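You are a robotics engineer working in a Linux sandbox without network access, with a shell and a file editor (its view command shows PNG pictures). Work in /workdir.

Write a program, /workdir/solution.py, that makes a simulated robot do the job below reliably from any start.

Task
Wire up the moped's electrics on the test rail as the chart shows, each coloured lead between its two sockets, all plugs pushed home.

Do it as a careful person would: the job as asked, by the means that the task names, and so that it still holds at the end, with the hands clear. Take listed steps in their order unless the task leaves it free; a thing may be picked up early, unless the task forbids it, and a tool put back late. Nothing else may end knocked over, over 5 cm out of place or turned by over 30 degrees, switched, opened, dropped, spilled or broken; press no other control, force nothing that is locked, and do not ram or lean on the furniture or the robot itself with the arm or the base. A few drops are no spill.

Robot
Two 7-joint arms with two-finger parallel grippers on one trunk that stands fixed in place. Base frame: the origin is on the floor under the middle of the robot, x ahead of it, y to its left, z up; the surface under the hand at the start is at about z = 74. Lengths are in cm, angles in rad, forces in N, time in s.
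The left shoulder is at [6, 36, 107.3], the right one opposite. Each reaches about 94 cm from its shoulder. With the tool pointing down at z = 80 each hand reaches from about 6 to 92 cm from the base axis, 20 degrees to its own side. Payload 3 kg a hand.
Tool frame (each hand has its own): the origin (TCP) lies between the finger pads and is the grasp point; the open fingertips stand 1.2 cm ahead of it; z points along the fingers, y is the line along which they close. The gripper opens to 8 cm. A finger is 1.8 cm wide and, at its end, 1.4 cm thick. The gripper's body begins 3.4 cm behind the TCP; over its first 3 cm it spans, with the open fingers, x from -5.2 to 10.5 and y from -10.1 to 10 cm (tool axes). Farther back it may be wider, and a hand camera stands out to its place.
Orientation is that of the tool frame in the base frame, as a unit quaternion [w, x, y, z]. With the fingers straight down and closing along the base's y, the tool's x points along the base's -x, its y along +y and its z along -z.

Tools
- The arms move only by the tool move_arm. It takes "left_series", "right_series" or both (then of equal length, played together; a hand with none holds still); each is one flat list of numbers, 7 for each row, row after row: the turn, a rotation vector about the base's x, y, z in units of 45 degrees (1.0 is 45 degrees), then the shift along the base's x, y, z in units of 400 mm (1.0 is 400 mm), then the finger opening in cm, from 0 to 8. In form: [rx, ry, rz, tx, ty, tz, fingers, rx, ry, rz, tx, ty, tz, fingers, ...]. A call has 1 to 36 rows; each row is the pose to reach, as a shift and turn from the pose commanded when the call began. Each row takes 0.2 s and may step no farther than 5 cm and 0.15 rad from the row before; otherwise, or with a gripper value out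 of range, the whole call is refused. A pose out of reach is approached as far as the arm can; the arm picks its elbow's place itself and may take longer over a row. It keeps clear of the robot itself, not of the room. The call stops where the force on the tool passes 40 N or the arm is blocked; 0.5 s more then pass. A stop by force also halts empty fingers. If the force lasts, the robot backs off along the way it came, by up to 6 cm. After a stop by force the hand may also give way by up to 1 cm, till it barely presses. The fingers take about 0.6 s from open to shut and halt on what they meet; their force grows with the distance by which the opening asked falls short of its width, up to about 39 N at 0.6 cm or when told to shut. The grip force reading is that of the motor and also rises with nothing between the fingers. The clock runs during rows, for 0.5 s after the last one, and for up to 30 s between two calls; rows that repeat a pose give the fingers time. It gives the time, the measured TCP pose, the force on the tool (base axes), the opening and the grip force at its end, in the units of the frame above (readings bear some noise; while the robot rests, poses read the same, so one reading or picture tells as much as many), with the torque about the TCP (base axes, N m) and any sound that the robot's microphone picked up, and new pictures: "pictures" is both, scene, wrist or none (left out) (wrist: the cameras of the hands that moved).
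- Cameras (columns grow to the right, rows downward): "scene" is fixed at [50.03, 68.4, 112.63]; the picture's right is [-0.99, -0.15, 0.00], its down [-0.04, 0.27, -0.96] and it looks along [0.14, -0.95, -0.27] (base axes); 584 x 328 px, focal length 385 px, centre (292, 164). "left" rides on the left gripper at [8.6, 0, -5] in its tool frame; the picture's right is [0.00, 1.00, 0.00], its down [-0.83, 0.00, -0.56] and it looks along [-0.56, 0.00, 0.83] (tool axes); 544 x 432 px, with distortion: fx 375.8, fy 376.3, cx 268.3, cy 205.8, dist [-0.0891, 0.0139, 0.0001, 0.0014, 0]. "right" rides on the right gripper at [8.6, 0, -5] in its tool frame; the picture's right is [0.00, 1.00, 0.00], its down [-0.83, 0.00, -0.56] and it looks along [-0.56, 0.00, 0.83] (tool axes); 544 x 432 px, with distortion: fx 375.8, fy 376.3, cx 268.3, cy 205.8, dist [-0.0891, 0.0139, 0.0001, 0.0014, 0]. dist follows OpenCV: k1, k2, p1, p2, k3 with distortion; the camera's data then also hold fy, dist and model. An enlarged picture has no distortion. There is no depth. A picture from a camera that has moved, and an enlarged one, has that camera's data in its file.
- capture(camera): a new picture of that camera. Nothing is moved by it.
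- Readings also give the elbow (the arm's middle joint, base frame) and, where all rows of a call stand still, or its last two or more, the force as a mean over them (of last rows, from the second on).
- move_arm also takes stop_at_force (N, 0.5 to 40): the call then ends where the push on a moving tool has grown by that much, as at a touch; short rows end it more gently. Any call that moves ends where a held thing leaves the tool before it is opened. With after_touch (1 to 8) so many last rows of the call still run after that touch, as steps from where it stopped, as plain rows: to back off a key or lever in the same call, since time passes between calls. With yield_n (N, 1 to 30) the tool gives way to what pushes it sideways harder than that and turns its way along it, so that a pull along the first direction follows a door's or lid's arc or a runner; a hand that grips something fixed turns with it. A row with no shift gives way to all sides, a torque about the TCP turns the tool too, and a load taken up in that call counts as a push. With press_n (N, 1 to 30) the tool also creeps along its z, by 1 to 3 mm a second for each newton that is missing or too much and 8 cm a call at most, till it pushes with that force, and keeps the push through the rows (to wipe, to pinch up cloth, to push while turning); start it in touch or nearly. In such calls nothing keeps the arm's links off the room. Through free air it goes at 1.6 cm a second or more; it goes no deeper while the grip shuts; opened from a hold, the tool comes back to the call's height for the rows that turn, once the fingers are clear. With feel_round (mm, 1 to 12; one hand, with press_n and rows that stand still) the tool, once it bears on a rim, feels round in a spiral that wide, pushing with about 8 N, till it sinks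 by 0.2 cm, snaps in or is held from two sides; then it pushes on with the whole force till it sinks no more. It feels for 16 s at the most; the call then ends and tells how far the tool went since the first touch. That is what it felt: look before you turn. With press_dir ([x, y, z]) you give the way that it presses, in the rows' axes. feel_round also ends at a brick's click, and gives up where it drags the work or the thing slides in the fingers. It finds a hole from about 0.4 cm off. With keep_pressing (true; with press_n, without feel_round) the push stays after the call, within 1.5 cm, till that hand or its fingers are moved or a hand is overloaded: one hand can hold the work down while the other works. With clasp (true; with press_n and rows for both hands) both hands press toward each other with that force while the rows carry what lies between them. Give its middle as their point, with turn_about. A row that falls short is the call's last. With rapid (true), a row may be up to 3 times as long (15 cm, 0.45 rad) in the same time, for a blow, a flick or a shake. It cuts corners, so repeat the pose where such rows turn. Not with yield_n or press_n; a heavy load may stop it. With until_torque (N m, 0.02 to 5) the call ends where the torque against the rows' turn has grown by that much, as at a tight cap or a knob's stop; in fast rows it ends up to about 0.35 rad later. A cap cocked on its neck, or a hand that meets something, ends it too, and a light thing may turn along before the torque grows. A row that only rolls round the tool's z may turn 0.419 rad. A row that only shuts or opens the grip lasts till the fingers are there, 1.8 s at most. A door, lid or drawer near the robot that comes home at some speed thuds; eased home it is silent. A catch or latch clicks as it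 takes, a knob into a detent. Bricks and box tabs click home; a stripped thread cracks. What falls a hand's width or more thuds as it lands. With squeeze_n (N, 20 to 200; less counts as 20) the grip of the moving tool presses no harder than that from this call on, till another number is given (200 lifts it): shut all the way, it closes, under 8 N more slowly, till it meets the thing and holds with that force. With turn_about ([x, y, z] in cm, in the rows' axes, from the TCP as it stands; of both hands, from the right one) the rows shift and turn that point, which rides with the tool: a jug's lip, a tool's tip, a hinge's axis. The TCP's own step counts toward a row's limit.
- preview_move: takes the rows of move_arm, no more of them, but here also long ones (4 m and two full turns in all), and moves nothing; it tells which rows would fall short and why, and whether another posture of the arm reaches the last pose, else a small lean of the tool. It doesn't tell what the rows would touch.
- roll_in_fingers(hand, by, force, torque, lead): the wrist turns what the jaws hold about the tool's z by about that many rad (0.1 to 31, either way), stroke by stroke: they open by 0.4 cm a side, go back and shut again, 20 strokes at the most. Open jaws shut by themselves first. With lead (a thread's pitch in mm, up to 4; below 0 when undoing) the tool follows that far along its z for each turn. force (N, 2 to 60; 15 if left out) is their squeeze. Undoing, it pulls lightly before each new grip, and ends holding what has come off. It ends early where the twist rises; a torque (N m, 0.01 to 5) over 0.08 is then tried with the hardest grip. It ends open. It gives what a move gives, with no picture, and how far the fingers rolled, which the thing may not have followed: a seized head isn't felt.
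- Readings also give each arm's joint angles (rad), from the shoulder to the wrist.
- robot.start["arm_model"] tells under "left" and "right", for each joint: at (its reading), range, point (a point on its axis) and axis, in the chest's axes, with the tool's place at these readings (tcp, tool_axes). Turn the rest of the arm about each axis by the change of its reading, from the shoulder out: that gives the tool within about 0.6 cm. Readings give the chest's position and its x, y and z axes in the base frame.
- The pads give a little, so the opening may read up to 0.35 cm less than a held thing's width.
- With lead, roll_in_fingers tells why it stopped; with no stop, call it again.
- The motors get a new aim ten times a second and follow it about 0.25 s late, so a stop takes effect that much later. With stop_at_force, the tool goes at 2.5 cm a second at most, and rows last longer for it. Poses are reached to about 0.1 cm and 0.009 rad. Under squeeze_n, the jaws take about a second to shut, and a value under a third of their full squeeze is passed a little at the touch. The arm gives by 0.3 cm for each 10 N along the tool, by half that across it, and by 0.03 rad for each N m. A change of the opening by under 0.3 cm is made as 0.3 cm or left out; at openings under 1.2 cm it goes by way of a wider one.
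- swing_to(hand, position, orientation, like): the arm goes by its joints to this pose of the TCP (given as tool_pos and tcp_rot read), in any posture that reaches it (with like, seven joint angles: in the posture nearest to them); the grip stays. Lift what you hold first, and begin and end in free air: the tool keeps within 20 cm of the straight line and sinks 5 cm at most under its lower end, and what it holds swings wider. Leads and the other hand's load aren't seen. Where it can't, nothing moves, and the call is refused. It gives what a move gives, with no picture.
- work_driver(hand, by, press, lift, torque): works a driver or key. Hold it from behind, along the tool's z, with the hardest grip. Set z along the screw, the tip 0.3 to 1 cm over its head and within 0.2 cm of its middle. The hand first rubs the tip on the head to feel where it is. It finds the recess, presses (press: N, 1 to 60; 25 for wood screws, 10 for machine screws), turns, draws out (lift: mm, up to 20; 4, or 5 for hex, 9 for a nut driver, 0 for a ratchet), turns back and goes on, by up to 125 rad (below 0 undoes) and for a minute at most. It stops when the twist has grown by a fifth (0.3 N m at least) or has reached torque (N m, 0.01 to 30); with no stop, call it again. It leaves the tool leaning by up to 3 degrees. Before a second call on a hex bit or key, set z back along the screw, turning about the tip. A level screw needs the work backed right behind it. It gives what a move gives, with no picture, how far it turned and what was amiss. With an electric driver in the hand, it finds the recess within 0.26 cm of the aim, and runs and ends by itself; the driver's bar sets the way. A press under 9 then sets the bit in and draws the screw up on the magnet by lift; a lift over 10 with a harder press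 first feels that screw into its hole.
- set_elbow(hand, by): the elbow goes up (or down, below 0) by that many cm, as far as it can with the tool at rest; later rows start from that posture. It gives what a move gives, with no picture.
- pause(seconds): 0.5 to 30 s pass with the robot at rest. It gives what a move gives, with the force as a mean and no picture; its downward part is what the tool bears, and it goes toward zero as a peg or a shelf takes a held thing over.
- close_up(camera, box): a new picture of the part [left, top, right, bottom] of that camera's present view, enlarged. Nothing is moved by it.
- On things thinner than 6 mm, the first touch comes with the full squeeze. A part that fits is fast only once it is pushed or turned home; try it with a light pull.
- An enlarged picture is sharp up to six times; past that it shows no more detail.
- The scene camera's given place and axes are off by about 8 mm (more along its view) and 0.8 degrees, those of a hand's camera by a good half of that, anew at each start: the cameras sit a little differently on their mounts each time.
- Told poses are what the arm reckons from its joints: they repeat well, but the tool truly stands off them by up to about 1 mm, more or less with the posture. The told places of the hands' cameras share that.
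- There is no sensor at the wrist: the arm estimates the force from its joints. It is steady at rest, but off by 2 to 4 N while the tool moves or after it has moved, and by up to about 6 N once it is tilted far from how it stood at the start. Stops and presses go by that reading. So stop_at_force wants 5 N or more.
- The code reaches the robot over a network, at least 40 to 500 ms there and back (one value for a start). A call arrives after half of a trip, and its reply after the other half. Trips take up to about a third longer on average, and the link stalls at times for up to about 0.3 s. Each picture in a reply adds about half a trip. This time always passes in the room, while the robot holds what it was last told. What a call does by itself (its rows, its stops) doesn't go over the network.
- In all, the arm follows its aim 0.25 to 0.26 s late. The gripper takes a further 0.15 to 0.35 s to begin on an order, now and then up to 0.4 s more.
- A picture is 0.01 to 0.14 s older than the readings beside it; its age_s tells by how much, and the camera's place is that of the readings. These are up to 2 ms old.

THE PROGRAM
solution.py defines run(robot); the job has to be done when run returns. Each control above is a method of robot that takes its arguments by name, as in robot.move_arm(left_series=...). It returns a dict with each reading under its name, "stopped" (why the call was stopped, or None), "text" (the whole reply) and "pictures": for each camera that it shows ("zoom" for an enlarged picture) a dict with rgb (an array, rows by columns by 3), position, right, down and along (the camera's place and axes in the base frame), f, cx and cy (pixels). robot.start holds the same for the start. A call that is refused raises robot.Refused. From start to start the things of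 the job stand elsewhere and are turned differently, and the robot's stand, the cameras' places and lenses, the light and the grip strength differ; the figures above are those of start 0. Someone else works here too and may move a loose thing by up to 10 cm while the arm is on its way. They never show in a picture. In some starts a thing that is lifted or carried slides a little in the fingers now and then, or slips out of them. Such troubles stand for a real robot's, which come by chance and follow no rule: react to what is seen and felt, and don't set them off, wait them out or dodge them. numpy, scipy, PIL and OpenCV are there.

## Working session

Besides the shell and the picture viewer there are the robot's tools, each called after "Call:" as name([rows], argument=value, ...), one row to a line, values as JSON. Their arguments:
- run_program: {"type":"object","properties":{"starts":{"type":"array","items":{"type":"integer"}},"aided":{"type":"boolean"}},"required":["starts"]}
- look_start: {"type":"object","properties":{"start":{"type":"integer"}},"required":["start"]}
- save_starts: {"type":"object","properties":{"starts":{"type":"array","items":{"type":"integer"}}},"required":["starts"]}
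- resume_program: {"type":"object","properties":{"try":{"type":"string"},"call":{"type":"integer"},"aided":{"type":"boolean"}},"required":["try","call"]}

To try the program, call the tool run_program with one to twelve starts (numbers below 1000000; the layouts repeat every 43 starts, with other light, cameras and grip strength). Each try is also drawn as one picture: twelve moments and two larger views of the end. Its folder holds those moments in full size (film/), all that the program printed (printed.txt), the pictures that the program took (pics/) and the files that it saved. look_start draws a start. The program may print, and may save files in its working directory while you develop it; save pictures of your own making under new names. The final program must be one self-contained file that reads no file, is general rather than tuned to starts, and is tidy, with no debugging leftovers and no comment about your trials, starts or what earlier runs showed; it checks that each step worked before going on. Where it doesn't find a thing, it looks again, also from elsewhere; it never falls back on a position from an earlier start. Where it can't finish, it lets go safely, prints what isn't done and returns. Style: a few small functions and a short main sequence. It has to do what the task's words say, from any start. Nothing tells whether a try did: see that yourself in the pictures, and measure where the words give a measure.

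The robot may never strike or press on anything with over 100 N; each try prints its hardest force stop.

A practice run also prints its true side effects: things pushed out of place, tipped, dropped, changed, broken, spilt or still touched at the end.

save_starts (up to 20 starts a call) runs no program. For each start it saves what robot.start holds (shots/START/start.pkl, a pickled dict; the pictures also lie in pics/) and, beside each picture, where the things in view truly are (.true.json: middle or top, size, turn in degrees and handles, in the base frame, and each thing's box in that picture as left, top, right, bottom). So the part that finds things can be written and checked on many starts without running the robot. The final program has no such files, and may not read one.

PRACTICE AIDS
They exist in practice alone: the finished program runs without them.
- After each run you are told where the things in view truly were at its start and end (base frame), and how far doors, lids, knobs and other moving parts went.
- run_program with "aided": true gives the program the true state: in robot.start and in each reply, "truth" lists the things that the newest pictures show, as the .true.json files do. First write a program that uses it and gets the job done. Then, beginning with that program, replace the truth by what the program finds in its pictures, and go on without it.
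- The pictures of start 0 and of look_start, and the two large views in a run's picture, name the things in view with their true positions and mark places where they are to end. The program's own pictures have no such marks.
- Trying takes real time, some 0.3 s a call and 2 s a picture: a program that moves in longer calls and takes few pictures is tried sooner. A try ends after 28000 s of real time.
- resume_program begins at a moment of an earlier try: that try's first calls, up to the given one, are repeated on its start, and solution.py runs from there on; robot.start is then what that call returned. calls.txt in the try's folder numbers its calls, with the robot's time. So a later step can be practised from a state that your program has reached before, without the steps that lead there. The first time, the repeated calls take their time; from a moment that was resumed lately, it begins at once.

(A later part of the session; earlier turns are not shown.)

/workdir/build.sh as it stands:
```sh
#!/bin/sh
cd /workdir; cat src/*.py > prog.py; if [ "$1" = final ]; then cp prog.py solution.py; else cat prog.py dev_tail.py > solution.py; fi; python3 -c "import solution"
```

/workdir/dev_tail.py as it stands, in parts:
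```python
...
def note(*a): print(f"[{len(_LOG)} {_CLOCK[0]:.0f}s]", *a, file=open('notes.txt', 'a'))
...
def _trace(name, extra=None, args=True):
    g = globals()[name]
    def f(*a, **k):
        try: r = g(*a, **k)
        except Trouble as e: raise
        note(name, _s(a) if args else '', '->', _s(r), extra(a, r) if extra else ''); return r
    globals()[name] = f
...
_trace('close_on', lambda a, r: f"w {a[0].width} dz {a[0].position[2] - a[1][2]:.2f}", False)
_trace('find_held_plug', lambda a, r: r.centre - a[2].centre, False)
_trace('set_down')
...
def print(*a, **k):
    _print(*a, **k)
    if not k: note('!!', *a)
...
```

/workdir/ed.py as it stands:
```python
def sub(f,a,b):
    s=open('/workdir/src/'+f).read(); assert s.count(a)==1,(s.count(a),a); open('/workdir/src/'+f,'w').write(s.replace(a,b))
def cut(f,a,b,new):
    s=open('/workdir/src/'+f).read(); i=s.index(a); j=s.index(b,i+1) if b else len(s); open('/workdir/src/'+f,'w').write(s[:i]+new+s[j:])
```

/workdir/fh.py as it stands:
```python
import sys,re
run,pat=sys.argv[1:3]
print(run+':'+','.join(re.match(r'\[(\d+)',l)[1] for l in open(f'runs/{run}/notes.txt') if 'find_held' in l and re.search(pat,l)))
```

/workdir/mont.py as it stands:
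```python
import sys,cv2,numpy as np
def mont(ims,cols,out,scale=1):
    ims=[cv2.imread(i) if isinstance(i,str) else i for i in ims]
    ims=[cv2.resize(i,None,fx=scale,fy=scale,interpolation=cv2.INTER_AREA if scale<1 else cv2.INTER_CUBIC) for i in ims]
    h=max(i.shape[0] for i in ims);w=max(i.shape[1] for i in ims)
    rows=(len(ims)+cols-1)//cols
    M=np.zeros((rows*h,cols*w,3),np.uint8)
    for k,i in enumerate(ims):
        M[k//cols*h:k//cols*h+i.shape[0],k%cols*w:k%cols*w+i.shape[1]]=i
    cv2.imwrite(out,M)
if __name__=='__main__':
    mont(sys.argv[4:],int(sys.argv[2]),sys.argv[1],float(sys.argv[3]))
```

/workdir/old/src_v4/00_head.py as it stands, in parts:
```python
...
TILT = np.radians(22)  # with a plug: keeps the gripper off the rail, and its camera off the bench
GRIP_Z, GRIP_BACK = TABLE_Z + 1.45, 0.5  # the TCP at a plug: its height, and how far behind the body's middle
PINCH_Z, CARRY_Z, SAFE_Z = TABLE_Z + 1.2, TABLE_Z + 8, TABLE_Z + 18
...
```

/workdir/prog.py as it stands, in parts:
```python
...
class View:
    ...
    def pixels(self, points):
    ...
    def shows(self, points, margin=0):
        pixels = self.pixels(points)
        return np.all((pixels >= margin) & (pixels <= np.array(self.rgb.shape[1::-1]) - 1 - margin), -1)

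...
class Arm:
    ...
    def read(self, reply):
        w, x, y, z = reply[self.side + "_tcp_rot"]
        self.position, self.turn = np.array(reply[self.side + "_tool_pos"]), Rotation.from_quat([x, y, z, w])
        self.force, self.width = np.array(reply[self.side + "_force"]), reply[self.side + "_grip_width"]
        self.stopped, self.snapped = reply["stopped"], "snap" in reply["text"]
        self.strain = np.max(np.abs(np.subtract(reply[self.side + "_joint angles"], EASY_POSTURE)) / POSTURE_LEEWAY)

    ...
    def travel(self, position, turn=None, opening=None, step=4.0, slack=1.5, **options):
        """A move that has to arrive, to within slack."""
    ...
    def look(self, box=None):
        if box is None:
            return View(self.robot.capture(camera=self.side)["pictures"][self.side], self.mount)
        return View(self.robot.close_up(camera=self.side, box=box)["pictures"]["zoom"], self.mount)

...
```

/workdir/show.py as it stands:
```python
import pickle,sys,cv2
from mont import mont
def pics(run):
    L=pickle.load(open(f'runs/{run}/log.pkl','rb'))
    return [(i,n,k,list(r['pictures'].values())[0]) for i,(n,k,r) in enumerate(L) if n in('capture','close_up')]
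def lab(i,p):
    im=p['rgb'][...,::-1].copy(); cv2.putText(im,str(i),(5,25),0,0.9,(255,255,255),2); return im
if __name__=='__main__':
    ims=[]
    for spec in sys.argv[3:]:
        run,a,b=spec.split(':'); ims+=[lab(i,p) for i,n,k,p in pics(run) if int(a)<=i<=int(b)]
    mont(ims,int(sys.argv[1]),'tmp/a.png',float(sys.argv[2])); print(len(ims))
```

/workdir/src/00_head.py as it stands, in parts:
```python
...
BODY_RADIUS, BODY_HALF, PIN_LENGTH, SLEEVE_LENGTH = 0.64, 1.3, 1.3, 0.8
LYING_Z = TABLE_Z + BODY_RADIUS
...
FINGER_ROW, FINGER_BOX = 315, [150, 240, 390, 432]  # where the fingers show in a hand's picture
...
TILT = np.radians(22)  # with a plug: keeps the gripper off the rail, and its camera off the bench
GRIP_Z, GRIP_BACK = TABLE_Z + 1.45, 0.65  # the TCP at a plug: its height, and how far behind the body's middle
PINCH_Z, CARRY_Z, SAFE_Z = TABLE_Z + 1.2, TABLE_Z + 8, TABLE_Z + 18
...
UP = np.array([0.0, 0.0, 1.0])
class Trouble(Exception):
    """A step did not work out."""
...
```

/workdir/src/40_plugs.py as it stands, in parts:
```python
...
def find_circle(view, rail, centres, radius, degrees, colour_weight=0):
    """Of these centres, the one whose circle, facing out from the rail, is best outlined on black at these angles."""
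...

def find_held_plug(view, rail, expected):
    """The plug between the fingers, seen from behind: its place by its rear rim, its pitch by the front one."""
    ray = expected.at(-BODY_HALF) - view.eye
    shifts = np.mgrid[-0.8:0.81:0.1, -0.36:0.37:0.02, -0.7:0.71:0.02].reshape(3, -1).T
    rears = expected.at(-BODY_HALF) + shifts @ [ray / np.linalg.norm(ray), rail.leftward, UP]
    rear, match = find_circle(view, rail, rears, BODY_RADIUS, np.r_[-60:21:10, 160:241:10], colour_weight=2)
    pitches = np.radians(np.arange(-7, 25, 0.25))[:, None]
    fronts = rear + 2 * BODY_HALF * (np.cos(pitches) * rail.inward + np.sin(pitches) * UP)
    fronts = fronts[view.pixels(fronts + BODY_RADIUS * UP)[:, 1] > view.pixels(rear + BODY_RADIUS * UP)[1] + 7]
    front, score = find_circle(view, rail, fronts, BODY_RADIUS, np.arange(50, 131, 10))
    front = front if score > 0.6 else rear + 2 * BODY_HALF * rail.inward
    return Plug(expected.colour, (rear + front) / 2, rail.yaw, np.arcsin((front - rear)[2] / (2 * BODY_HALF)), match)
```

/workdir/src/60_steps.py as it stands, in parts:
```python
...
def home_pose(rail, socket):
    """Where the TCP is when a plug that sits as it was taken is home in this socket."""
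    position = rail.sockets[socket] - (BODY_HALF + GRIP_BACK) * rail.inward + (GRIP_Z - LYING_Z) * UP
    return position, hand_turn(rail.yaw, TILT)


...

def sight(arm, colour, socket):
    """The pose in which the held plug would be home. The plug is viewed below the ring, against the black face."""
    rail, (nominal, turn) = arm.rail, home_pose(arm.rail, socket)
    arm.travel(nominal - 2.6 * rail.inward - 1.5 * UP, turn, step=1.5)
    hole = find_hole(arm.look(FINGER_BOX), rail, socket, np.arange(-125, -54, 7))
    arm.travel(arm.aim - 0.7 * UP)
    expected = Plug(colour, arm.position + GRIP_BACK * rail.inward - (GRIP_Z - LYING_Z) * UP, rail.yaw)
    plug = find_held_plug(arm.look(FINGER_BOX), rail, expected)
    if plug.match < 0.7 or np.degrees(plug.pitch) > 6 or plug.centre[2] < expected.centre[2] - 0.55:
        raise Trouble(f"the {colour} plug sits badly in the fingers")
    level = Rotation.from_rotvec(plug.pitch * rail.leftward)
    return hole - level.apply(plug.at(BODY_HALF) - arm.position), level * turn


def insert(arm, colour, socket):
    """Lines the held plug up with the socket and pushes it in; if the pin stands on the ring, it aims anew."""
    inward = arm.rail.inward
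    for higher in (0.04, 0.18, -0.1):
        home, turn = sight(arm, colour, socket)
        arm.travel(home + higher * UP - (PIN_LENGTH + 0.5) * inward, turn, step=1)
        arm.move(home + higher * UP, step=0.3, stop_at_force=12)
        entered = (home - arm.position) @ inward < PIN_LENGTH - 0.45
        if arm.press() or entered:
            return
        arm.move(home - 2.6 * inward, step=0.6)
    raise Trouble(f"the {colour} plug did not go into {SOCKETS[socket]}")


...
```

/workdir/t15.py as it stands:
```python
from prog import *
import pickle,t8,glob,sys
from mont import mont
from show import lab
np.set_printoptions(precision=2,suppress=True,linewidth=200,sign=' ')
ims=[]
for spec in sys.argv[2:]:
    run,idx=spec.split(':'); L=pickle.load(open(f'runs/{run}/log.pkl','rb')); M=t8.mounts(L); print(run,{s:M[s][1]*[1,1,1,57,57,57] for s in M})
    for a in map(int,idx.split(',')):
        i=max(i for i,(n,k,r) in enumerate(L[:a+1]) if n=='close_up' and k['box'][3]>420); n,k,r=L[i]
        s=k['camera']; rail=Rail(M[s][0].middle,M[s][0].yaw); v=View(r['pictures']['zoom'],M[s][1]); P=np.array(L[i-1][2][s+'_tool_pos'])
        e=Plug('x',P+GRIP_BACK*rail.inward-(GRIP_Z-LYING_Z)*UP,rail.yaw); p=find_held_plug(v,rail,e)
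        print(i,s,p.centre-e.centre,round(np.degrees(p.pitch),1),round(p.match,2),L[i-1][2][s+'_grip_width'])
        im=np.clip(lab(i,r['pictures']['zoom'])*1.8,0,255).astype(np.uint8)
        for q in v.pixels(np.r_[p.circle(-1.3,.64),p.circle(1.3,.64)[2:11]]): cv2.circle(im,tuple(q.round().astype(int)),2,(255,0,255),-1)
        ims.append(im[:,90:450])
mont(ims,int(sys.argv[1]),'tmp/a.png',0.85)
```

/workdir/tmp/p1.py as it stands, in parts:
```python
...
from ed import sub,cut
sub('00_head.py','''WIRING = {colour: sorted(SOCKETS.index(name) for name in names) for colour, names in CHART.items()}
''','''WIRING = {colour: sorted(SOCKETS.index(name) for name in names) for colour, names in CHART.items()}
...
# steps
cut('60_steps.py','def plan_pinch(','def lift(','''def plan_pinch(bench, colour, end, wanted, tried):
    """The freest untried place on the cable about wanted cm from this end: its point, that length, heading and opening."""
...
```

Call:
run_program(starts=[27,28,29,32,33,34,35,36])

```text
start 27: the program ran to its end; ended at 716 s after 449 calls; force stops 1, the hardest at 52 N; side effects: none; picture: runs/022_start27/film.png
truly, at the start (base frame, cm): blue lead middle [58.5, 15.0, 74.3]; blue plug middle [68.5, 19.6, 74.6], turned -81.0 degrees; blue plug middle [69.6, 14.9, 74.6], turned -78.0 degrees; yellow lead middle [57.7, -13.4, 74.3]; yellow plug middle [68.7, -11.2, 74.6], turned -96.0 degrees; yellow plug middle [68.2, -16.0, 74.6], turned -96.0 degrees; green lead middle [56.6, 13.7, 74.5]; green plug middle [66.9, 10.1, 74.7], turned -121.0 degrees; green plug middle [64.7, 6.0, 74.6], turned -123.0 degrees; white lead middle [50.9, -17.4, 74.3]; white plug middle [61.7, -15.1, 74.6], turned -90.0 degrees; white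 plug middle [61.7, -19.8, 74.6], turned -90.0 degrees; red lead middle [57.7, -2.8, 74.3]; red plug middle [68.7, -1.7, 74.6], turned -97.0 degrees; red plug middle [68.2, -6.4, 74.6], turned -97.0 degrees; wiring chart middle [91.3, -1.9, 95.8], turned -98.0 degrees
truly, at the end (base frame, cm): blue lead middle [62.9, 15.5, 76.1]; blue plug middle [73.4, 18.4, 78.0], turned -90.0 degrees; blue plug middle [73.4, 13.2, 78.0], turned -90.0 degrees; yellow lead middle [63.1, 2.4, 76.0]; yellow plug middle [73.4, 8.0, 78.0], turned -90.0 degrees; yellow plug middle [73.4, -2.4, 78.0], turned -90.0 degrees; green lead middle [63.4, -3.8, 77.1]; green plug middle [73.4, 2.8, 78.0], turned -90.0 degrees; green plug middle [73.4, -7.6, 78.0], turned 91.0 degrees; white lead middle [63.0, -18.2, 76.0]; white plug middle [73.4, -12.8, 78.0], turned -90.0 degrees; white plug middle [73.4, -23.2, 78.0], turned -90.0 degrees; red lead middle [63.1, -23.6, 76.1]; red plug middle [73.4, -18.0, 78.0], turned -90.0 degrees; red plug middle [73.4, -28.4, 78.0], turned -90.0 degrees; new bush middle [54.5, 43.0, 75.2], turned -90.0 degrees
Setback: the green plug sits badly in the fingers
All ten plugs are home.

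start 28: the program ran to its end; ended at 672 s after 435 calls; force stops 0; side effects: none; picture: runs/022_start28/film.png
truly, at the start (base frame, cm): blue lead middle [58.5, 30.5, 74.3]; blue plug middle [69.3, 28.0, 74.6], turned -116.0 degrees; blue plug middle [67.2, 23.7, 74.6], turned -116.0 degrees; yellow lead middle [60.0, -8.6, 74.3]; yellow plug middle [71.7, -6.4, 74.6], turned -87.0 degrees; yellow plug middle [69.8, -11.8, 74.6], turned -91.0 degrees; green lead middle [55.8, 13.5, 74.3]; green plug middle [66.8, 14.4, 74.6], turned -98.0 degrees; green plug middle [66.2, 9.7, 74.6], turned -98.0 degrees; white lead middle [60.7, -16.0, 74.3]; white plug middle [71.2, -15.4, 74.6], turned -98.0 degrees; white plug middle [71.4, -19.9, 74.6], turned -100.0 degrees; red lead middle [54.4, 3.3, 74.3]; red plug middle [65.4, 4.6, 74.6], turned -96.0 degrees; red plug middle [64.9, -0.2, 74.6], turned -96.0 degrees; wiring chart middle [93.2, 9.2, 95.8], turned -85.0 degrees
truly, at the end (base frame, cm): blue lead middle [62.9, 20.5, 76.1]; blue plug middle [73.4, 23.4, 78.0], turned -90.0 degrees; blue plug middle [73.4, 18.2, 78.0], turned -90.0 degrees; yellow lead middle [63.1, 8.6, 76.1]; yellow plug middle [73.4, 13.0, 78.0], turned -90.0 degrees; yellow plug middle [73.4, 2.6, 78.0], turned -90.0 degrees; green lead middle [63.0, 2.5, 76.0]; green plug middle [73.4, 7.8, 78.0], turned -90.0 degrees; green plug middle [73.4, -2.6, 78.0], turned -90.0 degrees; white lead middle [63.0, -12.8, 76.1]; white plug middle [73.4, -7.8, 78.0], turned -90.0 degrees; white plug middle [73.5, -18.2, 78.0], turned -90.0 degrees; red lead middle [63.1, -18.6, 76.0]; red plug middle [73.4, -13.0, 78.0], turned -90.0 degrees; red plug middle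 [73.5, -23.4, 78.0], turned -90.0 degrees; new bush middle [54.5, 48.0, 75.2], turned -90.0 degrees
All ten plugs are home.

start 29: the program ran to its end; ended at 1028 s after 636 calls; force stops 0; side effects: none; picture: runs/022_start29/film.png
truly, at the start (base frame, cm): blue lead middle [55.1, 20.6, 74.3]; blue plug middle [65.9, 18.4, 74.6], turned -114.0 degrees; blue plug middle [64.0, 14.0, 74.6], turned -114.0 degrees; yellow lead middle [56.3, -11.9, 74.3]; yellow plug middle [67.3, -13.3, 74.6], turned -110.0 degrees; yellow plug middle [65.6, -17.8, 74.6], turned -110.0 degrees; green lead middle [61.3, 0.3, 74.3]; green plug middle [70.4, 6.5, 74.6], turned -68.0 degrees; green plug middle [72.2, 2.1, 74.6], turned -68.0 degrees; white lead middle [61.4, -35.3, 74.3]; white plug middle [70.3, -28.8, 74.6], turned -66.0 degrees; white plug middle [72.2, -33.1, 74.6], turned -66.0 degrees; red lead middle [54.4, -6.8, 74.4]; red plug middle [65.1, -4.1, 74.6], turned -85.0 degrees; red plug middle [65.3, -8.5, 74.6], turned -92.0 degrees; new bush middle [54.5, 43.0, 75.2], turned -90.0 degrees
truly, at the end (base frame, cm): blue lead middle [62.9, 15.5, 76.1]; blue plug middle [73.4, 18.4, 78.0], turned -90.0 degrees; blue plug middle [73.4, 13.2, 78.0], turned -90.0 degrees; yellow lead middle [63.1, 3.6, 76.0]; yellow plug middle [73.4, 8.0, 78.0], turned -90.0 degrees; yellow plug middle [73.4, -2.4, 78.0], turned -90.0 degrees; green lead middle [63.0, -1.9, 76.3]; green plug middle [73.4, -7.6, 78.0], turned 90.0 degrees; green plug middle [73.4, 2.8, 78.0], turned 90.0 degrees; white lead middle [63.0, -17.7, 76.0]; white plug middle [73.4, -12.8, 78.0], turned -90.0 degrees; white plug middle [73.4, -23.2, 78.0], turned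 -90.0 degrees; red lead middle [63.1, -23.9, 76.1]; red plug middle [73.4, -18.0, 78.0], turned -90.0 degrees; red plug middle [73.4, -28.4, 78.0], turned -90.0 degrees; new bush middle [54.5, 43.0, 75.2], turned -90.0 degrees
All ten plugs are home.

start 32: the program ran to its end; ended at 611 s after 409 calls; force stops 0; side effects: none; picture: runs/022_start32/film.png
truly, at the start (base frame, cm): blue lead middle [54.2, 31.9, 74.3]; blue plug middle [65.3, 31.4, 74.6], turned -105.0 degrees; blue plug middle [64.0, 26.8, 74.6], turned -105.0 degrees; yellow lead middle [61.1, -1.4, 74.3]; yellow plug middle [71.9, -3.7, 74.6], turned -114.0 degrees; yellow plug middle [70.0, -8.0, 74.6], turned -114.0 degrees; green lead middle [52.8, 18.8, 74.3]; green plug middle [63.3, 15.4, 74.6], turned -121.0 degrees; green plug middle [60.8, 11.2, 74.6], turned -121.0 degrees; white lead middle [52.6, -20.9, 74.3]; white plug middle [62.4, -15.8, 74.6], turned -75.0 degrees; white plug middle [63.7, -20.4, 74.6], turned -75.0 degrees; red lead middle [59.7, 9.6, 74.5]; red plug middle [70.2, 12.6, 74.6], turned -86.0 degrees; red plug middle [70.5, 7.8, 74.6], turned -86.0 degrees; new bush middle [54.5, 53.0, 75.2], turned -90.0 degrees
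truly, at the end (base frame, cm): blue lead middle [62.9, 25.5, 76.1]; blue plug middle [73.4, 28.4, 78.0], turned -90.0 degrees; blue plug middle [73.4, 23.2, 78.0], turned -90.0 degrees; yellow lead middle [63.1, 13.6, 76.1]; yellow plug middle [73.4, 18.0, 78.0], turned -90.0 degrees; yellow plug middle [73.4, 7.6, 78.0], turned -90.0 degrees; green lead middle [63.1, 8.0, 76.0]; green plug middle [73.4, 12.8, 78.0], turned -90.0 degrees; green plug middle [73.4, 2.4, 78.0], turned -90.0 degrees; white lead middle [63.0, -7.8, 76.1]; white plug middle [73.4, -2.8, 78.0], turned -90.0 degrees; white plug middle [73.5, -13.2, 78.0], turned -90.0 degrees; red lead middle [63.1, -12.9, 76.2]; red plug middle [73.4, -8.0, 78.0], turned -90.0 degrees; red plug middle [73.5, -18.4, 78.0], turned -90.0 degrees; new bush middle [54.5, 53.0, 75.2], turned -90.0 degrees
All ten plugs are home.

start 33: the program ran to its end; ended at 1011 s after 588 calls; force stops 0; side effects: none; picture: runs/022_start33/film.png
truly, at the start (base frame, cm): blue lead middle [63.9, 14.0, 74.4]; blue plug middle [74.1, 18.4, 74.6], turned -79.0 degrees; blue plug middle [74.9, 13.6, 74.6], turned -80.0 degrees; yellow lead middle [66.5, -11.5, 74.3]; yellow plug middle [76.9, -15.0, 74.6], turned -121.0 degrees; yellow plug middle [74.4, -19.1, 74.6], turned -121.0 degrees; green lead middle [59.0, 10.1, 74.3]; green plug middle [69.9, 8.4, 74.7], turned -110.0 degrees; green plug middle [68.2, 4.0, 74.6], turned -111.0 degrees; white lead middle [65.3, -23.9, 74.3]; white plug middle [76.2, -25.6, 74.6], turned -112.0 degrees; white plug middle [74.4, -30.0, 74.6], turned -112.0 degrees; red lead middle [64.6, 1.2, 74.3]; red plug middle [75.9, 1.9, 74.6], turned -105.0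 degrees; red plug middle [74.6, -2.7, 74.6], turned -105.0 degrees; new bush middle [59.5, 43.0, 75.2], turned -90.0 degrees
truly, at the end (base frame, cm): blue lead middle [69.5, 13.0, 76.2]; blue plug middle [78.4, 13.2, 78.0], turned -90.0 degrees; blue plug middle [78.4, 18.4, 78.0], turned -90.0 degrees; yellow lead middle [68.1, 2.1, 76.0]; yellow plug middle [78.4, 8.0, 78.0], turned -90.0 degrees; yellow plug middle [78.4, -2.4, 78.0], turned -90.0 degrees; green lead middle [68.3, -1.0, 76.5]; green plug middle [78.4, 2.8, 78.0], turned 90.0 degrees; green plug middle [78.4, -7.6, 78.0], turned -90.0 degrees; white lead middle [68.0, -17.9, 76.1]; white plug middle [78.5, -12.8, 78.0], turned -90.0 degrees; white plug middle [78.4, -23.2, 78.0], turned -90.0 degrees; red lead middle [68.1, -24.0, 76.1]; red plug middle [78.5, -18.0, 78.0], turned -90.0 degrees; red plug middle [78.5, -28.4, 78.0], turned -90.0 degrees; new bush middle [59.5, 43.0, 75.2], turned -90.0 degrees
All ten plugs are home.

start 34: the program ran to its end; ended at 693 s after 466 calls; force stops 1, the hardest at 40 N; side effects: none; picture: runs/022_start34/film.png
truly, at the start (base frame, cm): blue lead middle [55.4, 27.7, 74.3]; blue plug middle [66.0, 24.4, 74.6], turned -120.0 degrees; blue plug middle [63.6, 20.2, 74.6], turned -120.0 degrees; yellow lead middle [54.5, -11.5, 74.3]; yellow plug middle [65.1, -8.5, 74.6], turned -87.0 degrees; yellow plug middle [65.3, -13.3, 74.6], turned -87.0 degrees; green lead middle [60.9, 17.5, 74.3]; green plug middle [72.2, 18.0, 74.6], turned -107.0 degrees; green plug middle [70.9, 13.4, 74.6], turned -106.0 degrees; white lead middle [61.9, -17.8, 74.3]; white plug middle [71.7, -12.1, 74.6], turned -84.0 degrees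; white plug middle [72.2, -16.9, 74.6], turned -84.0 degrees; red lead middle [54.4, 1.6, 74.3]; red plug middle [64.7, 5.5, 74.6], turned -82.0 degrees; red plug middle [65.4, 0.8, 74.6], turned -82.0 degrees
truly, at the end (base frame, cm): blue lead middle [62.9, 20.5, 76.1]; blue plug middle [73.4, 23.4, 78.0], turned -90.0 degrees; blue plug middle [73.4, 18.2, 78.0], turned -90.0 degrees; yellow lead middle [63.1, 8.0, 76.1]; yellow plug middle [73.4, 13.0, 78.0], turned -90.0 degrees; yellow plug middle [73.4, 2.6, 78.0], turned -90.0 degrees; green lead middle [63.3, 1.5, 76.0]; green plug middle [73.4, 7.8, 78.0], turned -90.0 degrees; green plug middle [73.4, -2.6, 78.0], turned -90.0 degrees; white lead middle [63.3, -14.0, 76.0]; white plug middle [73.4, -7.8, 78.0], turned -90.0 degrees; white plug middle [73.4, -18.2, 78.0], turned -90.0 degrees; red lead middle [63.1, -18.9, 76.1]; red plug middle [73.4, -13.0, 78.0], turned -90.0 degrees; red plug middle [73.4, -23.4, 78.0], turned -90.0 degrees; new bush middle [54.5, 48.0, 75.2], turned -90.0 degrees
Setback: the green plug sits badly in the fingers
All ten plugs are home.

start 35: the program ran to its end; ended at 962 s after 528 calls; force stops 0; side effects: none; picture: runs/022_start35/film.png
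truly, at the start (base frame, cm): blue lead middle [50.8, 23.4, 74.3]; blue plug middle [61.1, 27.3, 74.6], turned -82.0 degrees; blue plug middle [61.8, 22.6, 74.6], turned -82.0 degrees; yellow lead middle [54.6, -5.8, 74.3]; yellow plug middle [65.2, -2.8, 74.6], turned -87.0 degrees; yellow plug middle [65.5, -7.6, 74.6], turned -87.0 degrees; green lead middle [59.3, 14.7, 74.4]; green plug middle [70.7, 16.7, 74.6], turned -88.0 degrees; green plug middle [69.4, 13.2, 74.6], turned -84.0 degrees; white lead middle [58.8, -14.8, 74.3]; white plug middle [69.7, -12.9, 74.6], turned -93.0 degrees; white plug middle [69.5, -17.7, 74.6], turned -93.0 degrees; red lead middle [56.5, 9.0, 74.4]; red plug middle [67.2, 6.5, 74.6], turned -110.0 degrees; red plug middle [65.3, 2.6, 74.6], turned -116.0 degrees; new bush middle [54.5, 53.0, 75.2], turned -90.0 degrees
truly, at the end (base frame, cm): blue lead middle [62.9, 26.1, 76.1]; blue plug middle [73.4, 28.4, 78.0], turned -90.0 degrees; blue plug middle [73.4, 23.2, 78.0], turned -90.0 degrees; yellow lead middle [63.1, 13.4, 76.3]; yellow plug middle [73.4, 7.6, 78.0], turned 90.0 degrees; yellow plug middle [73.4, 18.0, 78.0], turned 90.0 degrees; green lead middle [63.1, 7.3, 76.1]; green plug middle [73.4, 12.8, 78.0], turned -90.0 degrees; green plug middle [73.4, 2.4, 78.0], turned -90.0 degrees; white lead middle [63.1, -7.3, 76.0]; white plug middle [73.4, -2.8, 78.0], turned -90.0 degrees; white plug middle [73.4, -13.2, 78.0], turned -90.0 degrees; red lead middle [63.1, -13.4, 76.1]; red plug middle [73.4, -8.0, 78.0], turned -90.0 degrees; red plug middle [73.4, -18.4, 78.0], turned -90.0 degrees
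Setback: the white plug sits badly in the fingers
All ten plugs are home.

start 36: the program ran to its end; ended at 1251 s after 659 calls; force stops 0; side effects: none; picture: runs/022_start36/film.png
truly, at the start (base frame, cm): blue lead middle [52.2, 19.0, 74.3]; blue plug middle [62.6, 22.9, 74.6], turned -82.0 degrees; blue plug middle [63.2, 18.1, 74.6], turned -82.0 degrees; yellow lead middle [61.4, -14.7, 74.3]; yellow plug middle [69.0, -6.3, 74.6], turned -57.0 degrees; yellow plug middle [71.5, -10.7, 74.6], turned -53.0 degrees; green lead middle [58.7, 12.5, 74.3]; green plug middle [69.6, 14.5, 74.6], turned -93.0 degrees; green plug middle [69.4, 9.7, 74.6], turned -93.0 degrees; white lead middle [58.8, -16.5, 74.5]; white plug middle [70.6, -16.3, 74.7], turned -101.0 degrees; white plug middle [67.8, -22.3, 74.6], turned -104.0 degrees; red lead middle [59.9, 2.4, 74.3]; red plug middle [71.0, 2.8, 74.6], turned -101.0 degrees; red plug middle [70.1, -1.9, 74.6], turned -101.0 degrees; wiring chart middle [92.4, 2.2, 95.8], turned -82.0 degrees
truly, at the end (base frame, cm): blue lead middle [63.0, 21.7, 76.1]; blue plug middle [73.4, 23.4, 78.0], turned -90.0 degrees; blue plug middle [73.4, 18.2, 78.0], turned -90.0 degrees; yellow lead middle [63.0, 7.9, 76.1]; yellow plug middle [73.4, 13.0, 78.0], turned -90.0 degrees; yellow plug middle [73.4, 2.6, 78.0], turned -90.0 degrees; green lead middle [63.0, 2.6, 76.1]; green plug middle [73.4, 7.8, 78.0], turned -90.0 degrees; green plug middle [73.4, -2.6, 78.0], turned -90.0 degrees; white lead middle [63.1, -12.1, 76.6]; white plug middle [73.4, -18.2, 78.0], turned 90.0 degrees; white plug middle [73.4, -7.8, 78.0], turned 90.0 degrees; red lead middle [63.1, -18.5, 76.0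]; red plug middle [73.4, -13.0, 78.0], turned -90.0 degrees; red plug middle [73.4, -23.4, 78.0], turned -90.0 degrees; new bush middle [54.5, 48.0, 75.2], turned -90.0 degrees
Setback: the white plug sits badly in the fingers
All ten plugs are home.
```

```bash
cd /workdir && cat sm.py | head -20; python3 sm.py 022 | cut -c1-420; grep -h -B1 "sits badly" runs/022_*/notes.txt | grep find_held | cut -c1-110; grep -H -B2 -A1 STOP runs/022_*/notes.txt | cut -c10-190; grep -h "False,False" runs/022_*/notes.txt | wc -l;  grep -h find_held runs/022_*/notes.txt | python3 -c "
import sys,re,numpy as np
R=np.array([[float(x) for x in re.search(r'p(-?[\d.]+),m([\d.]+)\) \[\s*(\S+)\s+(\S+)\s+([^\s\]]+)',l).groups()] for l in sys.stdin]); np.set_printoptions(precision=2,suppress=True); print(len(R)); print(np.percentile(R,[0,5,25,50,75,95,100],axis=0))"
```

```text
import sys,re,glob
for pat in sys.argv[1:]:
  for d in sorted(glob.glob(f'runs/{pat}*')):
    out=[];step=-1
    for l in open(d+'/notes.txt'):
        l=l.strip(); b=l.split('] ',1)[1]
        if b.startswith('--- step'): step+=1; out.append(f'|{step}')
        elif b.startswith('next_lead'): m=re.search(r'\((\w+) (\S+)\)',b); out.append(m[1][0].upper()+('!' if 'True' in m[2] else ''))
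        elif b.startswith('next_plug'):
            m=re.search(r',(-?\d+)d,.*m(\S+)\) (\d)',b); out.append(f'{m[3]}@{m[1]}'+(f' m{m[2]}' if float(m[2])<0.75 else '') if m else 'noplug')
        elif b.startswith('plan_grip') and 'None' in b: out.append('unclear')
        elif b.startswith('plan_pinch'): out.append('tow'+str(round(float(b.split()[-3])))+('n' if float(b.split()[-1][:-1])<2.3 else ''))
        elif b.startswith('find_held'):
            m=re.search(r'p(\S+),m(\S+)\) \[(.*)\]',b); v=[float(x) for x in m[3].split()]
            if abs(float(m[1]))>2.5 or float(m[2])<0.8 or abs(v[2])>0.17 or abs(v[0])>0.45: out.append(f'held(p{m[1]} m{m[2]} x{v[0]} z{v[2]})')
        elif b.startswith('press') and 'True' not in b: out.append('NOSNAP')
        elif b.startswith('find_gap'):
            g=b.split()[2]
            if g=='None' or abs(float(g))>0.08: out.append(f'gap{b.split()[3]}={g}')
        elif b.startswith('!!'): out.append('<'+l.split()[0][1:]+' '+b[3:].replace('Setback: ','')[:100]+'>')
022_start27 |0 R! tow20 |1 G 5@-33 held(p1.3 m0.67 x0.78 z-0.27) <80 the green plug sits badly in the fingers> |2 G 5@52 held(p4.3 m0.83 x-0.39 z0.28) STOP:the force on the tool passed its limit at 52 N (the  gap5=0.12 NOSNAP |3 G 3@78 |4 B 1@13 |5 B 0@18 |6 Y 2@-6 held(p1.3 m0.92 x0.49 z-0.15) |7 Y 4@-47 held(p-5.5 m0.92 x0.19 z0.05) |8 W 8@0 held(p-0.3 m0.79 x0.19 z-0.09) |9 W 6@55 |10 R 9@-10 held(p1.7 m0.86 x0.68
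022_start28 |0 R! tow20 |1 G 5@-8 |2 G 3@44 |3 B 1@-25 |4 B 0@18 |5 Y 2@4 unclear tow20 |6 W 6@-8 |7 W 8@-21 |8 Y 2@1 |9 Y 4@-108 held(p-4.8 m0.94 x-0.3 z0.19) |10 R 9@-4 |11 R 7@113 <436 All ten plugs are home.> [436 672s] end cpu 29
022_start29 |0 B 1@-23 held(p0.5 m0.94 x0.48 z-0.22) |1 B 0@18 |2 R! tow20 |3 Y! tow20 |4 G 5@21 unclear tow20 |5 G 5@-27 unclear tow20 |6 G 5@-76 unclear tow6 |7 G 5@-76 unclear tow13 |8 G 5@44 m0.69 unclear tow6n |9 W 6@23 |10 W 8@-40 unclear tow5 |11 W 8@-70 |12 Y 2@-19 |13 Y 4@-117 |14 R 9@-26 held(p0.7 m0.90 x0.19 z-0.19) |15 R 7@125 unclear tow13n |16 R 7@110 unclear tow9 |17 R 7@89 |18 G 3@82 unclear tow5 |19 
022_start32 |0 Y! tow20 |1 W 6@15 held(p-1.5 m0.73 x-0.29 z0.02) |2 W 8@-55 held(p-1.3 m0.74 x-0.19 z0.04) |3 R 9@4 |4 R 7@47 |5 G 3@-7 |6 G 5@-73 |7 B 1@-15 |8 B 0@31 |9 Y 2@-23 |10 Y 4@-121 <410 All ten plugs are home.> [410 611s] end cpu 27
022_start33 |0 Y! tow20 |1 W 6@-22 held(p-0.5 m0.73 x0.1 z-0.06) |2 W 8@-39 held(p-1.7 m0.74 x-0.1 z-0.05) |3 G! tow20 |4 B 0@60 unclear tow5 |5 B 0@66 held(p-3.7 m0.96 x-0.0 z0.05) |6 B 1@-87 unclear tow17n |7 B 1@82 held(p3.3 m0.91 x0.19 z-0.1) |8 R 9@-15 |9 R 7@47 |10 G 5@-8 unclear tow18 |11 G 5@26 unclear tow9 |12 G 3@17 unclear tow13 |13 G 3@90 unclear tow7 |14 G 3@101 |15 G 5@-104 held(p0.5 m0.89 x0.48 z-0.14)
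022_start34 |0 R! tow20 |1 G 5@-17 STOP:the force on the tool passed its limit at 40 N (the  |2 G 3@36 held(p1.7 m0.67 x0.78 z-0.12) <115 the green plug sits badly in the fingers> |3 G 3@58 |4 B 1@-30 |5 B 0@21 |6 Y 2@3 held(p3.3 m0.98 x-0.0 z-0.03) |7 Y 4@-32 |8 W 6@6 unclear tow20 |9 W 6@-11 |10 W 8@-118 |11 R 9@18 |12 R 7@115 <467 All ten plugs are home.> [467 693s] end cpu 31
022_start35 |0 B 0@9 |1 B 1@-45 |2 R! tow20 |3 G 5@7 unclear tow5 |4 G 5@-4 held(p-1.7 m0.77 x-0.1 z-0.08) |5 G 3@84 |6 Y! tow20 |7 W 6@-3 held(p-1.7 m0.71 x-0.19 z0.07) |8 W 8@-33 held(p-1.5 m0.69 x-0.29 z0.04) <293 the white plug sits badly in the fingers> |9 W 8@-58 held(p-2.3 m0.72 x-0.2 z0.06) |10 R 9@-68 |11 R 7@79 unclear tow5 |12 R 7@102 |13 Y 2@-4 m0.74 unclear tow7 |14 Y 2@12 held(p1.5 m0.97 x0.68 z-0.2) |1
022_start36 |0 B 0@8 |1 B 1@-33 unclear tow5 |2 B 1@-60 |3 R! tow20 |4 G 5@-3 |5 G 3@38 held(p-0.5 m0.73 x0.39 z-0.02) |6 W! tow20 |7 Y 2@27 |8 Y 4@-42 held(p1.5 m0.92 x0.58 z-0.14) |9 W 6@-20 held(p1.0 m0.67 x0.78 z-0.22) <328 the white plug sits badly in the fingers> |10 W 6@12 unclear tow19 |11 W 6@-67 unclear tow10 |12 W 6@27 m0.74 unclear tow13 |13 W 6@-31 unclear tow5 |14 R 9@-4 noreach SWING held(p1.5 m0.88 x0
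start27/notes.txt-[99 181s] close_on  -> None w 1.18 dz 0.04
start27/notes.txt-[107 192s] find_held_plug  -> green(70.2,-7.6,-0d,p4.3,m0.83) [-0.39 -0.04  0.28]
start27/notes.txt:[110 198s]    STOP stopped in row 4 (left hand): the force on the tool passed its limit at 52 N (the readings are from after the 
start27/notes.txt-[110 198s] press moved 0.36 snap False,True

start34/notes.txt-[69 111s] close_on  -> None w 1.15 dz 0.05
start34/notes.txt-[77 120s] find_held_plug  -> green(71.0,-2.6,0d,p0.5,m0.84) [ 0.39  0.02 -0.12]
start34/notes.txt:[81 127s]    STOP stopped in row 1 (left hand): the force on the tool passed its limit at 40 N (the readings are from after the 
start34/notes.txt-[81 127s] press moved 1.25 snap False,True
1
84
[[-5.5   0.67 -0.39 -0.13 -0.27]
 [-1.7   0.71 -0.29 -0.1  -0.2 ]
 [-1.3   0.84 -0.1  -0.05 -0.08]
 [-0.5   0.92 -0.    0.01 -0.03]
 [ 0.5   0.96  0.29  0.03  0.04]
 [ 2.    0.99  0.68  0.06  0.09]
 [ 4.3   1.    0.78  0.08  0.28]]
```

```bash
cd /workdir && python3 t15.py 5 $(python3 fh.py 022_start27 'm0.[67]|p-5') $(python3 fh.py 022_start32 'm0.[67]') $(python3 fh.py 022_start34 'm0.[67]|p0.5,m0.84') $(python3 fh.py 022_start35 'm0.69') $(python3 fh.py 022_start36 'm0.[67]') 022_start27:107| grep -v "{" | cut -c1-80
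```

```text
74 right [ 0.78 -0.05 -0.27] 1.3 0.67 1.18
282 right [ 0.19 -0.03  0.05] -5.5 0.92 1.18
315 right [ 0.19 -0.07 -0.09] -0.3 0.79 1.18
75 right [-0.29  0.06  0.02] -1.5 0.73 1.17
108 right [-0.19  0.07  0.04] -1.3 0.74 1.2
76 left [ 0.39  0.02 -0.12] 0.5 0.84 1.15
109 left [ 0.78  0.01 -0.12] 1.7 0.67 1.18
287 right [-0.29  0.06  0.04] -1.5 0.69 1.2
198 left [ 0.39  0.02 -0.02] -0.5 0.73 1.13
322 right [ 0.78  0.03 -0.22] 1.0 0.67 1.17
537 right [ 0.19  0.   -0.08] -0.5 0.72 1.17
106 left [-0.39 -0.04  0.28] 4.3 0.83 1.18
```

View /workdir/tmp/a.png

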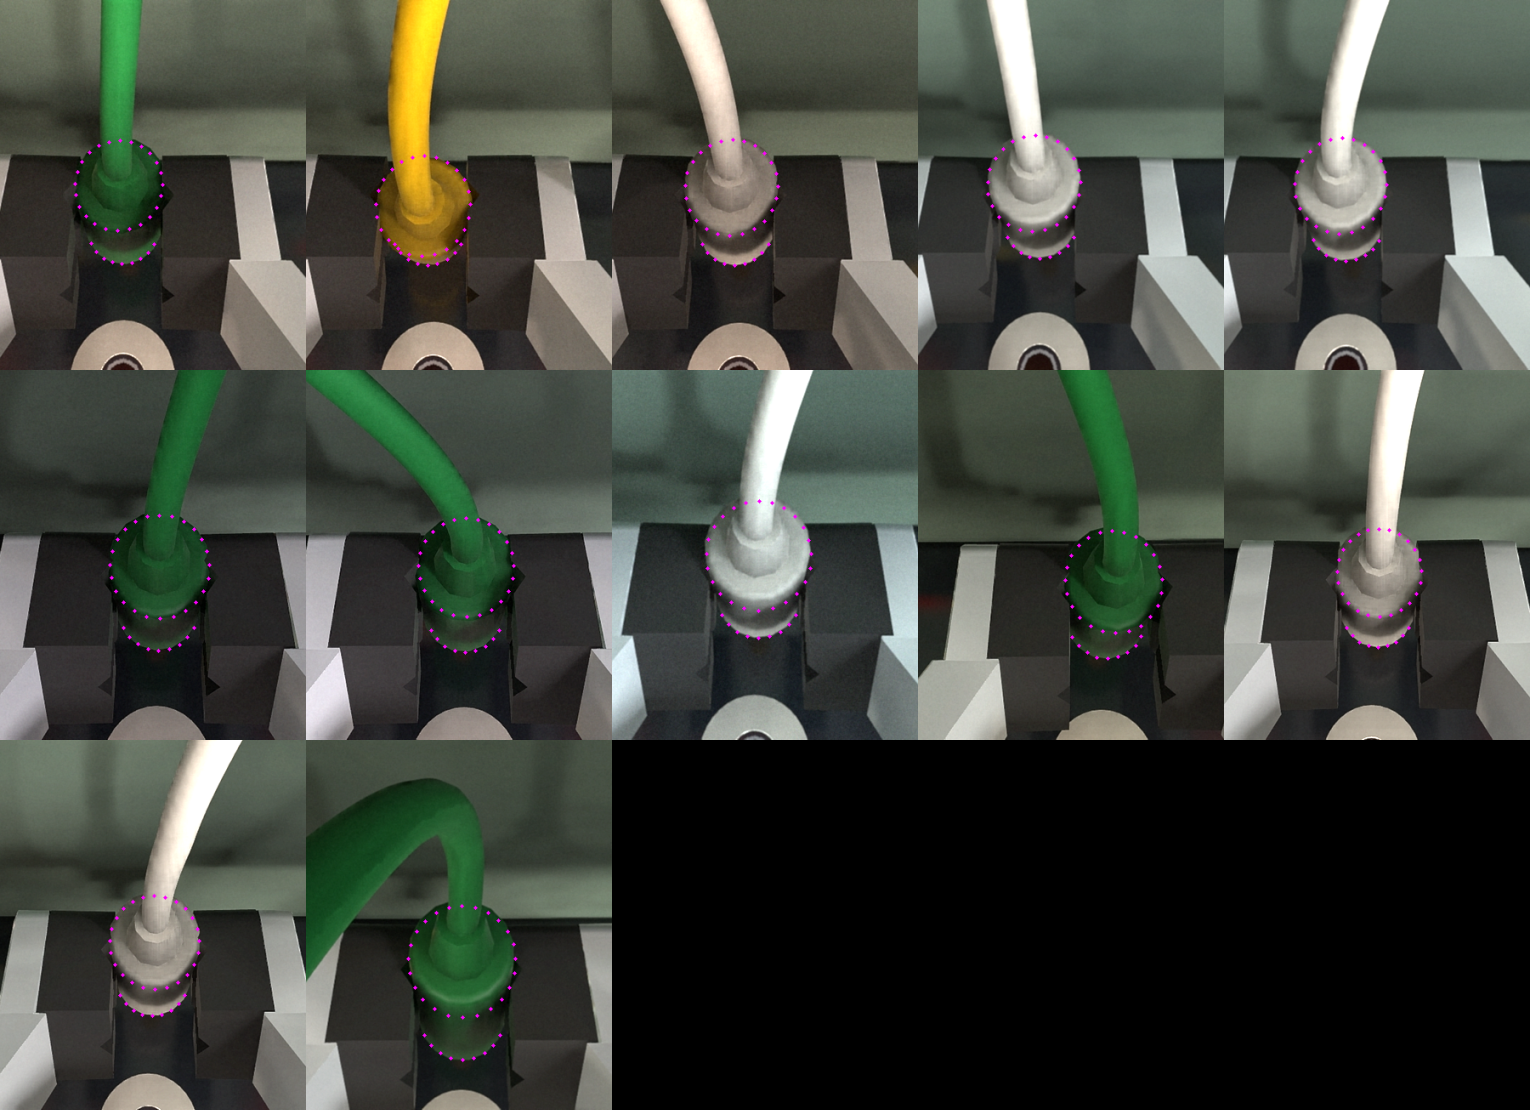

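```bash
cd /workdir && python3 - <<'E'
import sys; sys.path.insert(0,'/workdir')
from ed import sub,cut
sub('00_head.py','TABLE_Z + 1.45, 0.65 ','TABLE_Z + 1.45, 0.5 ')
s=open('src/40_plugs.py').read(); s=s[:s.index('def find_held_plug')]+'''def find_rear(view, rail, expected):
    """The middle of a held plug's rear rim, which faces the camera, and how well it shows."""
    ray = (expected - view.eye) / np.linalg.norm(expected - view.eye)
    shifts = np.mgrid[-0.8:0.81:0.1, -0.36:0.37:0.02, -0.7:0.71:0.02].reshape(3, -1).T @ [ray, rail.leftward, UP]
    return find_circle(view, rail, expected + shifts, BODY_RADIUS, np.r_[-60:21:10, 160:241:10], colour_weight=2)


def find_front(view, rail, rear):
    """The middle of a held plug's front rim, whose top shows beyond the rear one."""
    pitches = np.radians(np.arange(-7, 25, 0.25))[:, None]
    fronts = rear + 2 * BODY_HALF * (np.cos(pitches) * rail.inward + np.sin(pitches) * UP)
    fronts = fronts[view.pixels(fronts + BODY_RADIUS * UP)[:, 1] > view.pixels(rear + BODY_RADIUS * UP)[1] + 7]
    front, score = find_circle(view, rail, fronts, BODY_RADIUS, np.arange(50, 131, 10))
    return front if score > 0.6 else rear + 2 * BODY_HALF * rail.inward
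'''
open('src/40_plugs.py','w').write(s)
cut('60_steps.py','def sight(','def insert(','''def sight(arm, colour, socket):
    """The pose in which the held plug would be home. Each rim is viewed where it has the rail's black face behind it."""
    rail, (nominal, turn) = arm.rail, home_pose(arm.rail, socket)
    usual = (GRIP_BACK - BODY_HALF) * rail.inward + (LYING_Z - GRIP_Z) * UP
    arm.travel(nominal - 2.6 * rail.inward - 1.1 * UP, turn, step=1.5)
    rear, match = find_rear(arm.look(FINGER_BOX), rail, arm.position + usual)
    to_rear = rear - arm.position
    arm.travel(arm.aim - 0.9 * UP)
    view = arm.look(FINGER_BOX)
    to_front = find_front(view, rail, arm.position + to_rear) - arm.position
    pitch = np.arcsin((to_front - to_rear)[2] / (2 * BODY_HALF))
    if match < 0.7 or np.degrees(pitch) > 6 or (to_front + to_rear)[2] / 2 < usual[2] - 0.55:
        raise Trouble(f"the {colour} plug sits badly in the fingers")
    level = Rotation.from_rotvec(pitch * rail.leftward)
    return find_hole(view, rail, socket, np.arange(-125, -54, 7)) - level.apply(to_front), level * turn


''')
s=open('dev_tail.py').read()
s=s.replace("_trace('find_held_plug', lambda a, r: r.centre - a[2].centre, False)","""_fr, _ff, _fh, _R = find_rear, find_front, find_hole, []
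def find_rear(v, rail, e):
    r = _fr(v, rail, e); _R[:] = [r[0] - e, r[1]]; return r
def find_front(v, rail, rear):
    f = _ff(v, rail, rear); note(f"find_held_plug -> x(p{np.degrees(np.arcsin((f - rear)[2] / 2.6)):.1f},m{_R[1]:.2f})", _R[0] + (f - rear)[2] / 2 * UP); return f
def find_hole(v, rail, s, d):
    h = _fh(v, rail, s, d)
    if np.array_equal(h, rail.sockets[s]): note('!! hole not found', s, d[0])
    return h""")
open('dev_tail.py','w').write(s)
E
./build.sh; python3 sm.py 022_start29 022_start33 022_start35 022_start36 | sed 's/ held([^)]*)//g' | cut -c1-900; python3 bv.py 6 0.45 022_start29:3:9 022_start33:9:15 022_start36:9:21 022_start35:12:18
```

```text
022_start29 |0 B 1@-23 |1 B 0@18 |2 R! tow20 |3 Y! tow20 |4 G 5@21 unclear tow20 |5 G 5@-27 unclear tow20 |6 G 5@-76 unclear tow6 |7 G 5@-76 unclear tow13 |8 G 5@44 m0.69 unclear tow6n |9 W 6@23 |10 W 8@-40 unclear tow5 |11 W 8@-70 |12 Y 2@-19 |13 Y 4@-117 |14 R 9@-26 |15 R 7@125 unclear tow13n |16 R 7@110 unclear tow9 |17 R 7@89 |18 G 3@82 unclear tow5 |19 G 3@77 |20 G 5@-77 <637 All ten plugs are home.> [637 1028s] end cpu 56
022_start33 |0 Y! tow20 |1 W 6@-22 |2 W 8@-39 |3 G! tow20 |4 B 0@60 unclear tow5 |5 B 0@66 |6 B 1@-87 unclear tow17n |7 B 1@82 |8 R 9@-15 |9 R 7@47 |10 G 5@-8 unclear tow18 |11 G 5@26 unclear tow9 |12 G 3@17 unclear tow13 |13 G 3@90 unclear tow7 |14 G 3@101 |15 G 5@-104 |16 Y 2@-74 unclear tow5 |17 Y 4@-83 |18 Y 2@89 <589 All ten plugs are home.> [589 1011s] end cpu 50
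022_start35 |0 B 0@9 |1 B 1@-45 |2 R! tow20 |3 G 5@7 unclear tow5 |4 G 5@-4 |5 G 3@84 |6 Y! tow20 |7 W 6@-3 |8 W 8@-33 <293 the white plug sits badly in the fingers> |9 W 8@-58 |10 R 9@-68 |11 R 7@79 unclear tow5 |12 R 7@102 |13 Y 2@-4 m0.74 unclear tow7 |14 Y 2@12 |15 Y 4@-118 <529 All ten plugs are home.> [529 962s] end cpu 41
022_start36 |0 B 0@8 |1 B 1@-33 unclear tow5 |2 B 1@-60 |3 R! tow20 |4 G 5@-3 |5 G 3@38 |6 W! tow20 |7 Y 2@27 |8 Y 4@-42 |9 W 6@-20 <328 the white plug sits badly in the fingers> |10 W 6@12 unclear tow19 |11 W 6@-67 unclear tow10 |12 W 6@27 m0.74 unclear tow13 |13 W 6@-31 unclear tow5 |14 R 9@-4 noreach SWING |15 R 7@113 |16 W 6@-31 unclear tow10 |17 W 6@-43 |18 W 8@-144 noreach noreach tow9 |19 W 8@-147 noreach noreach tow13 |20 W 8@-137 <659 All ten plugs are home.> [659 1251s] end cpu 54
28
```

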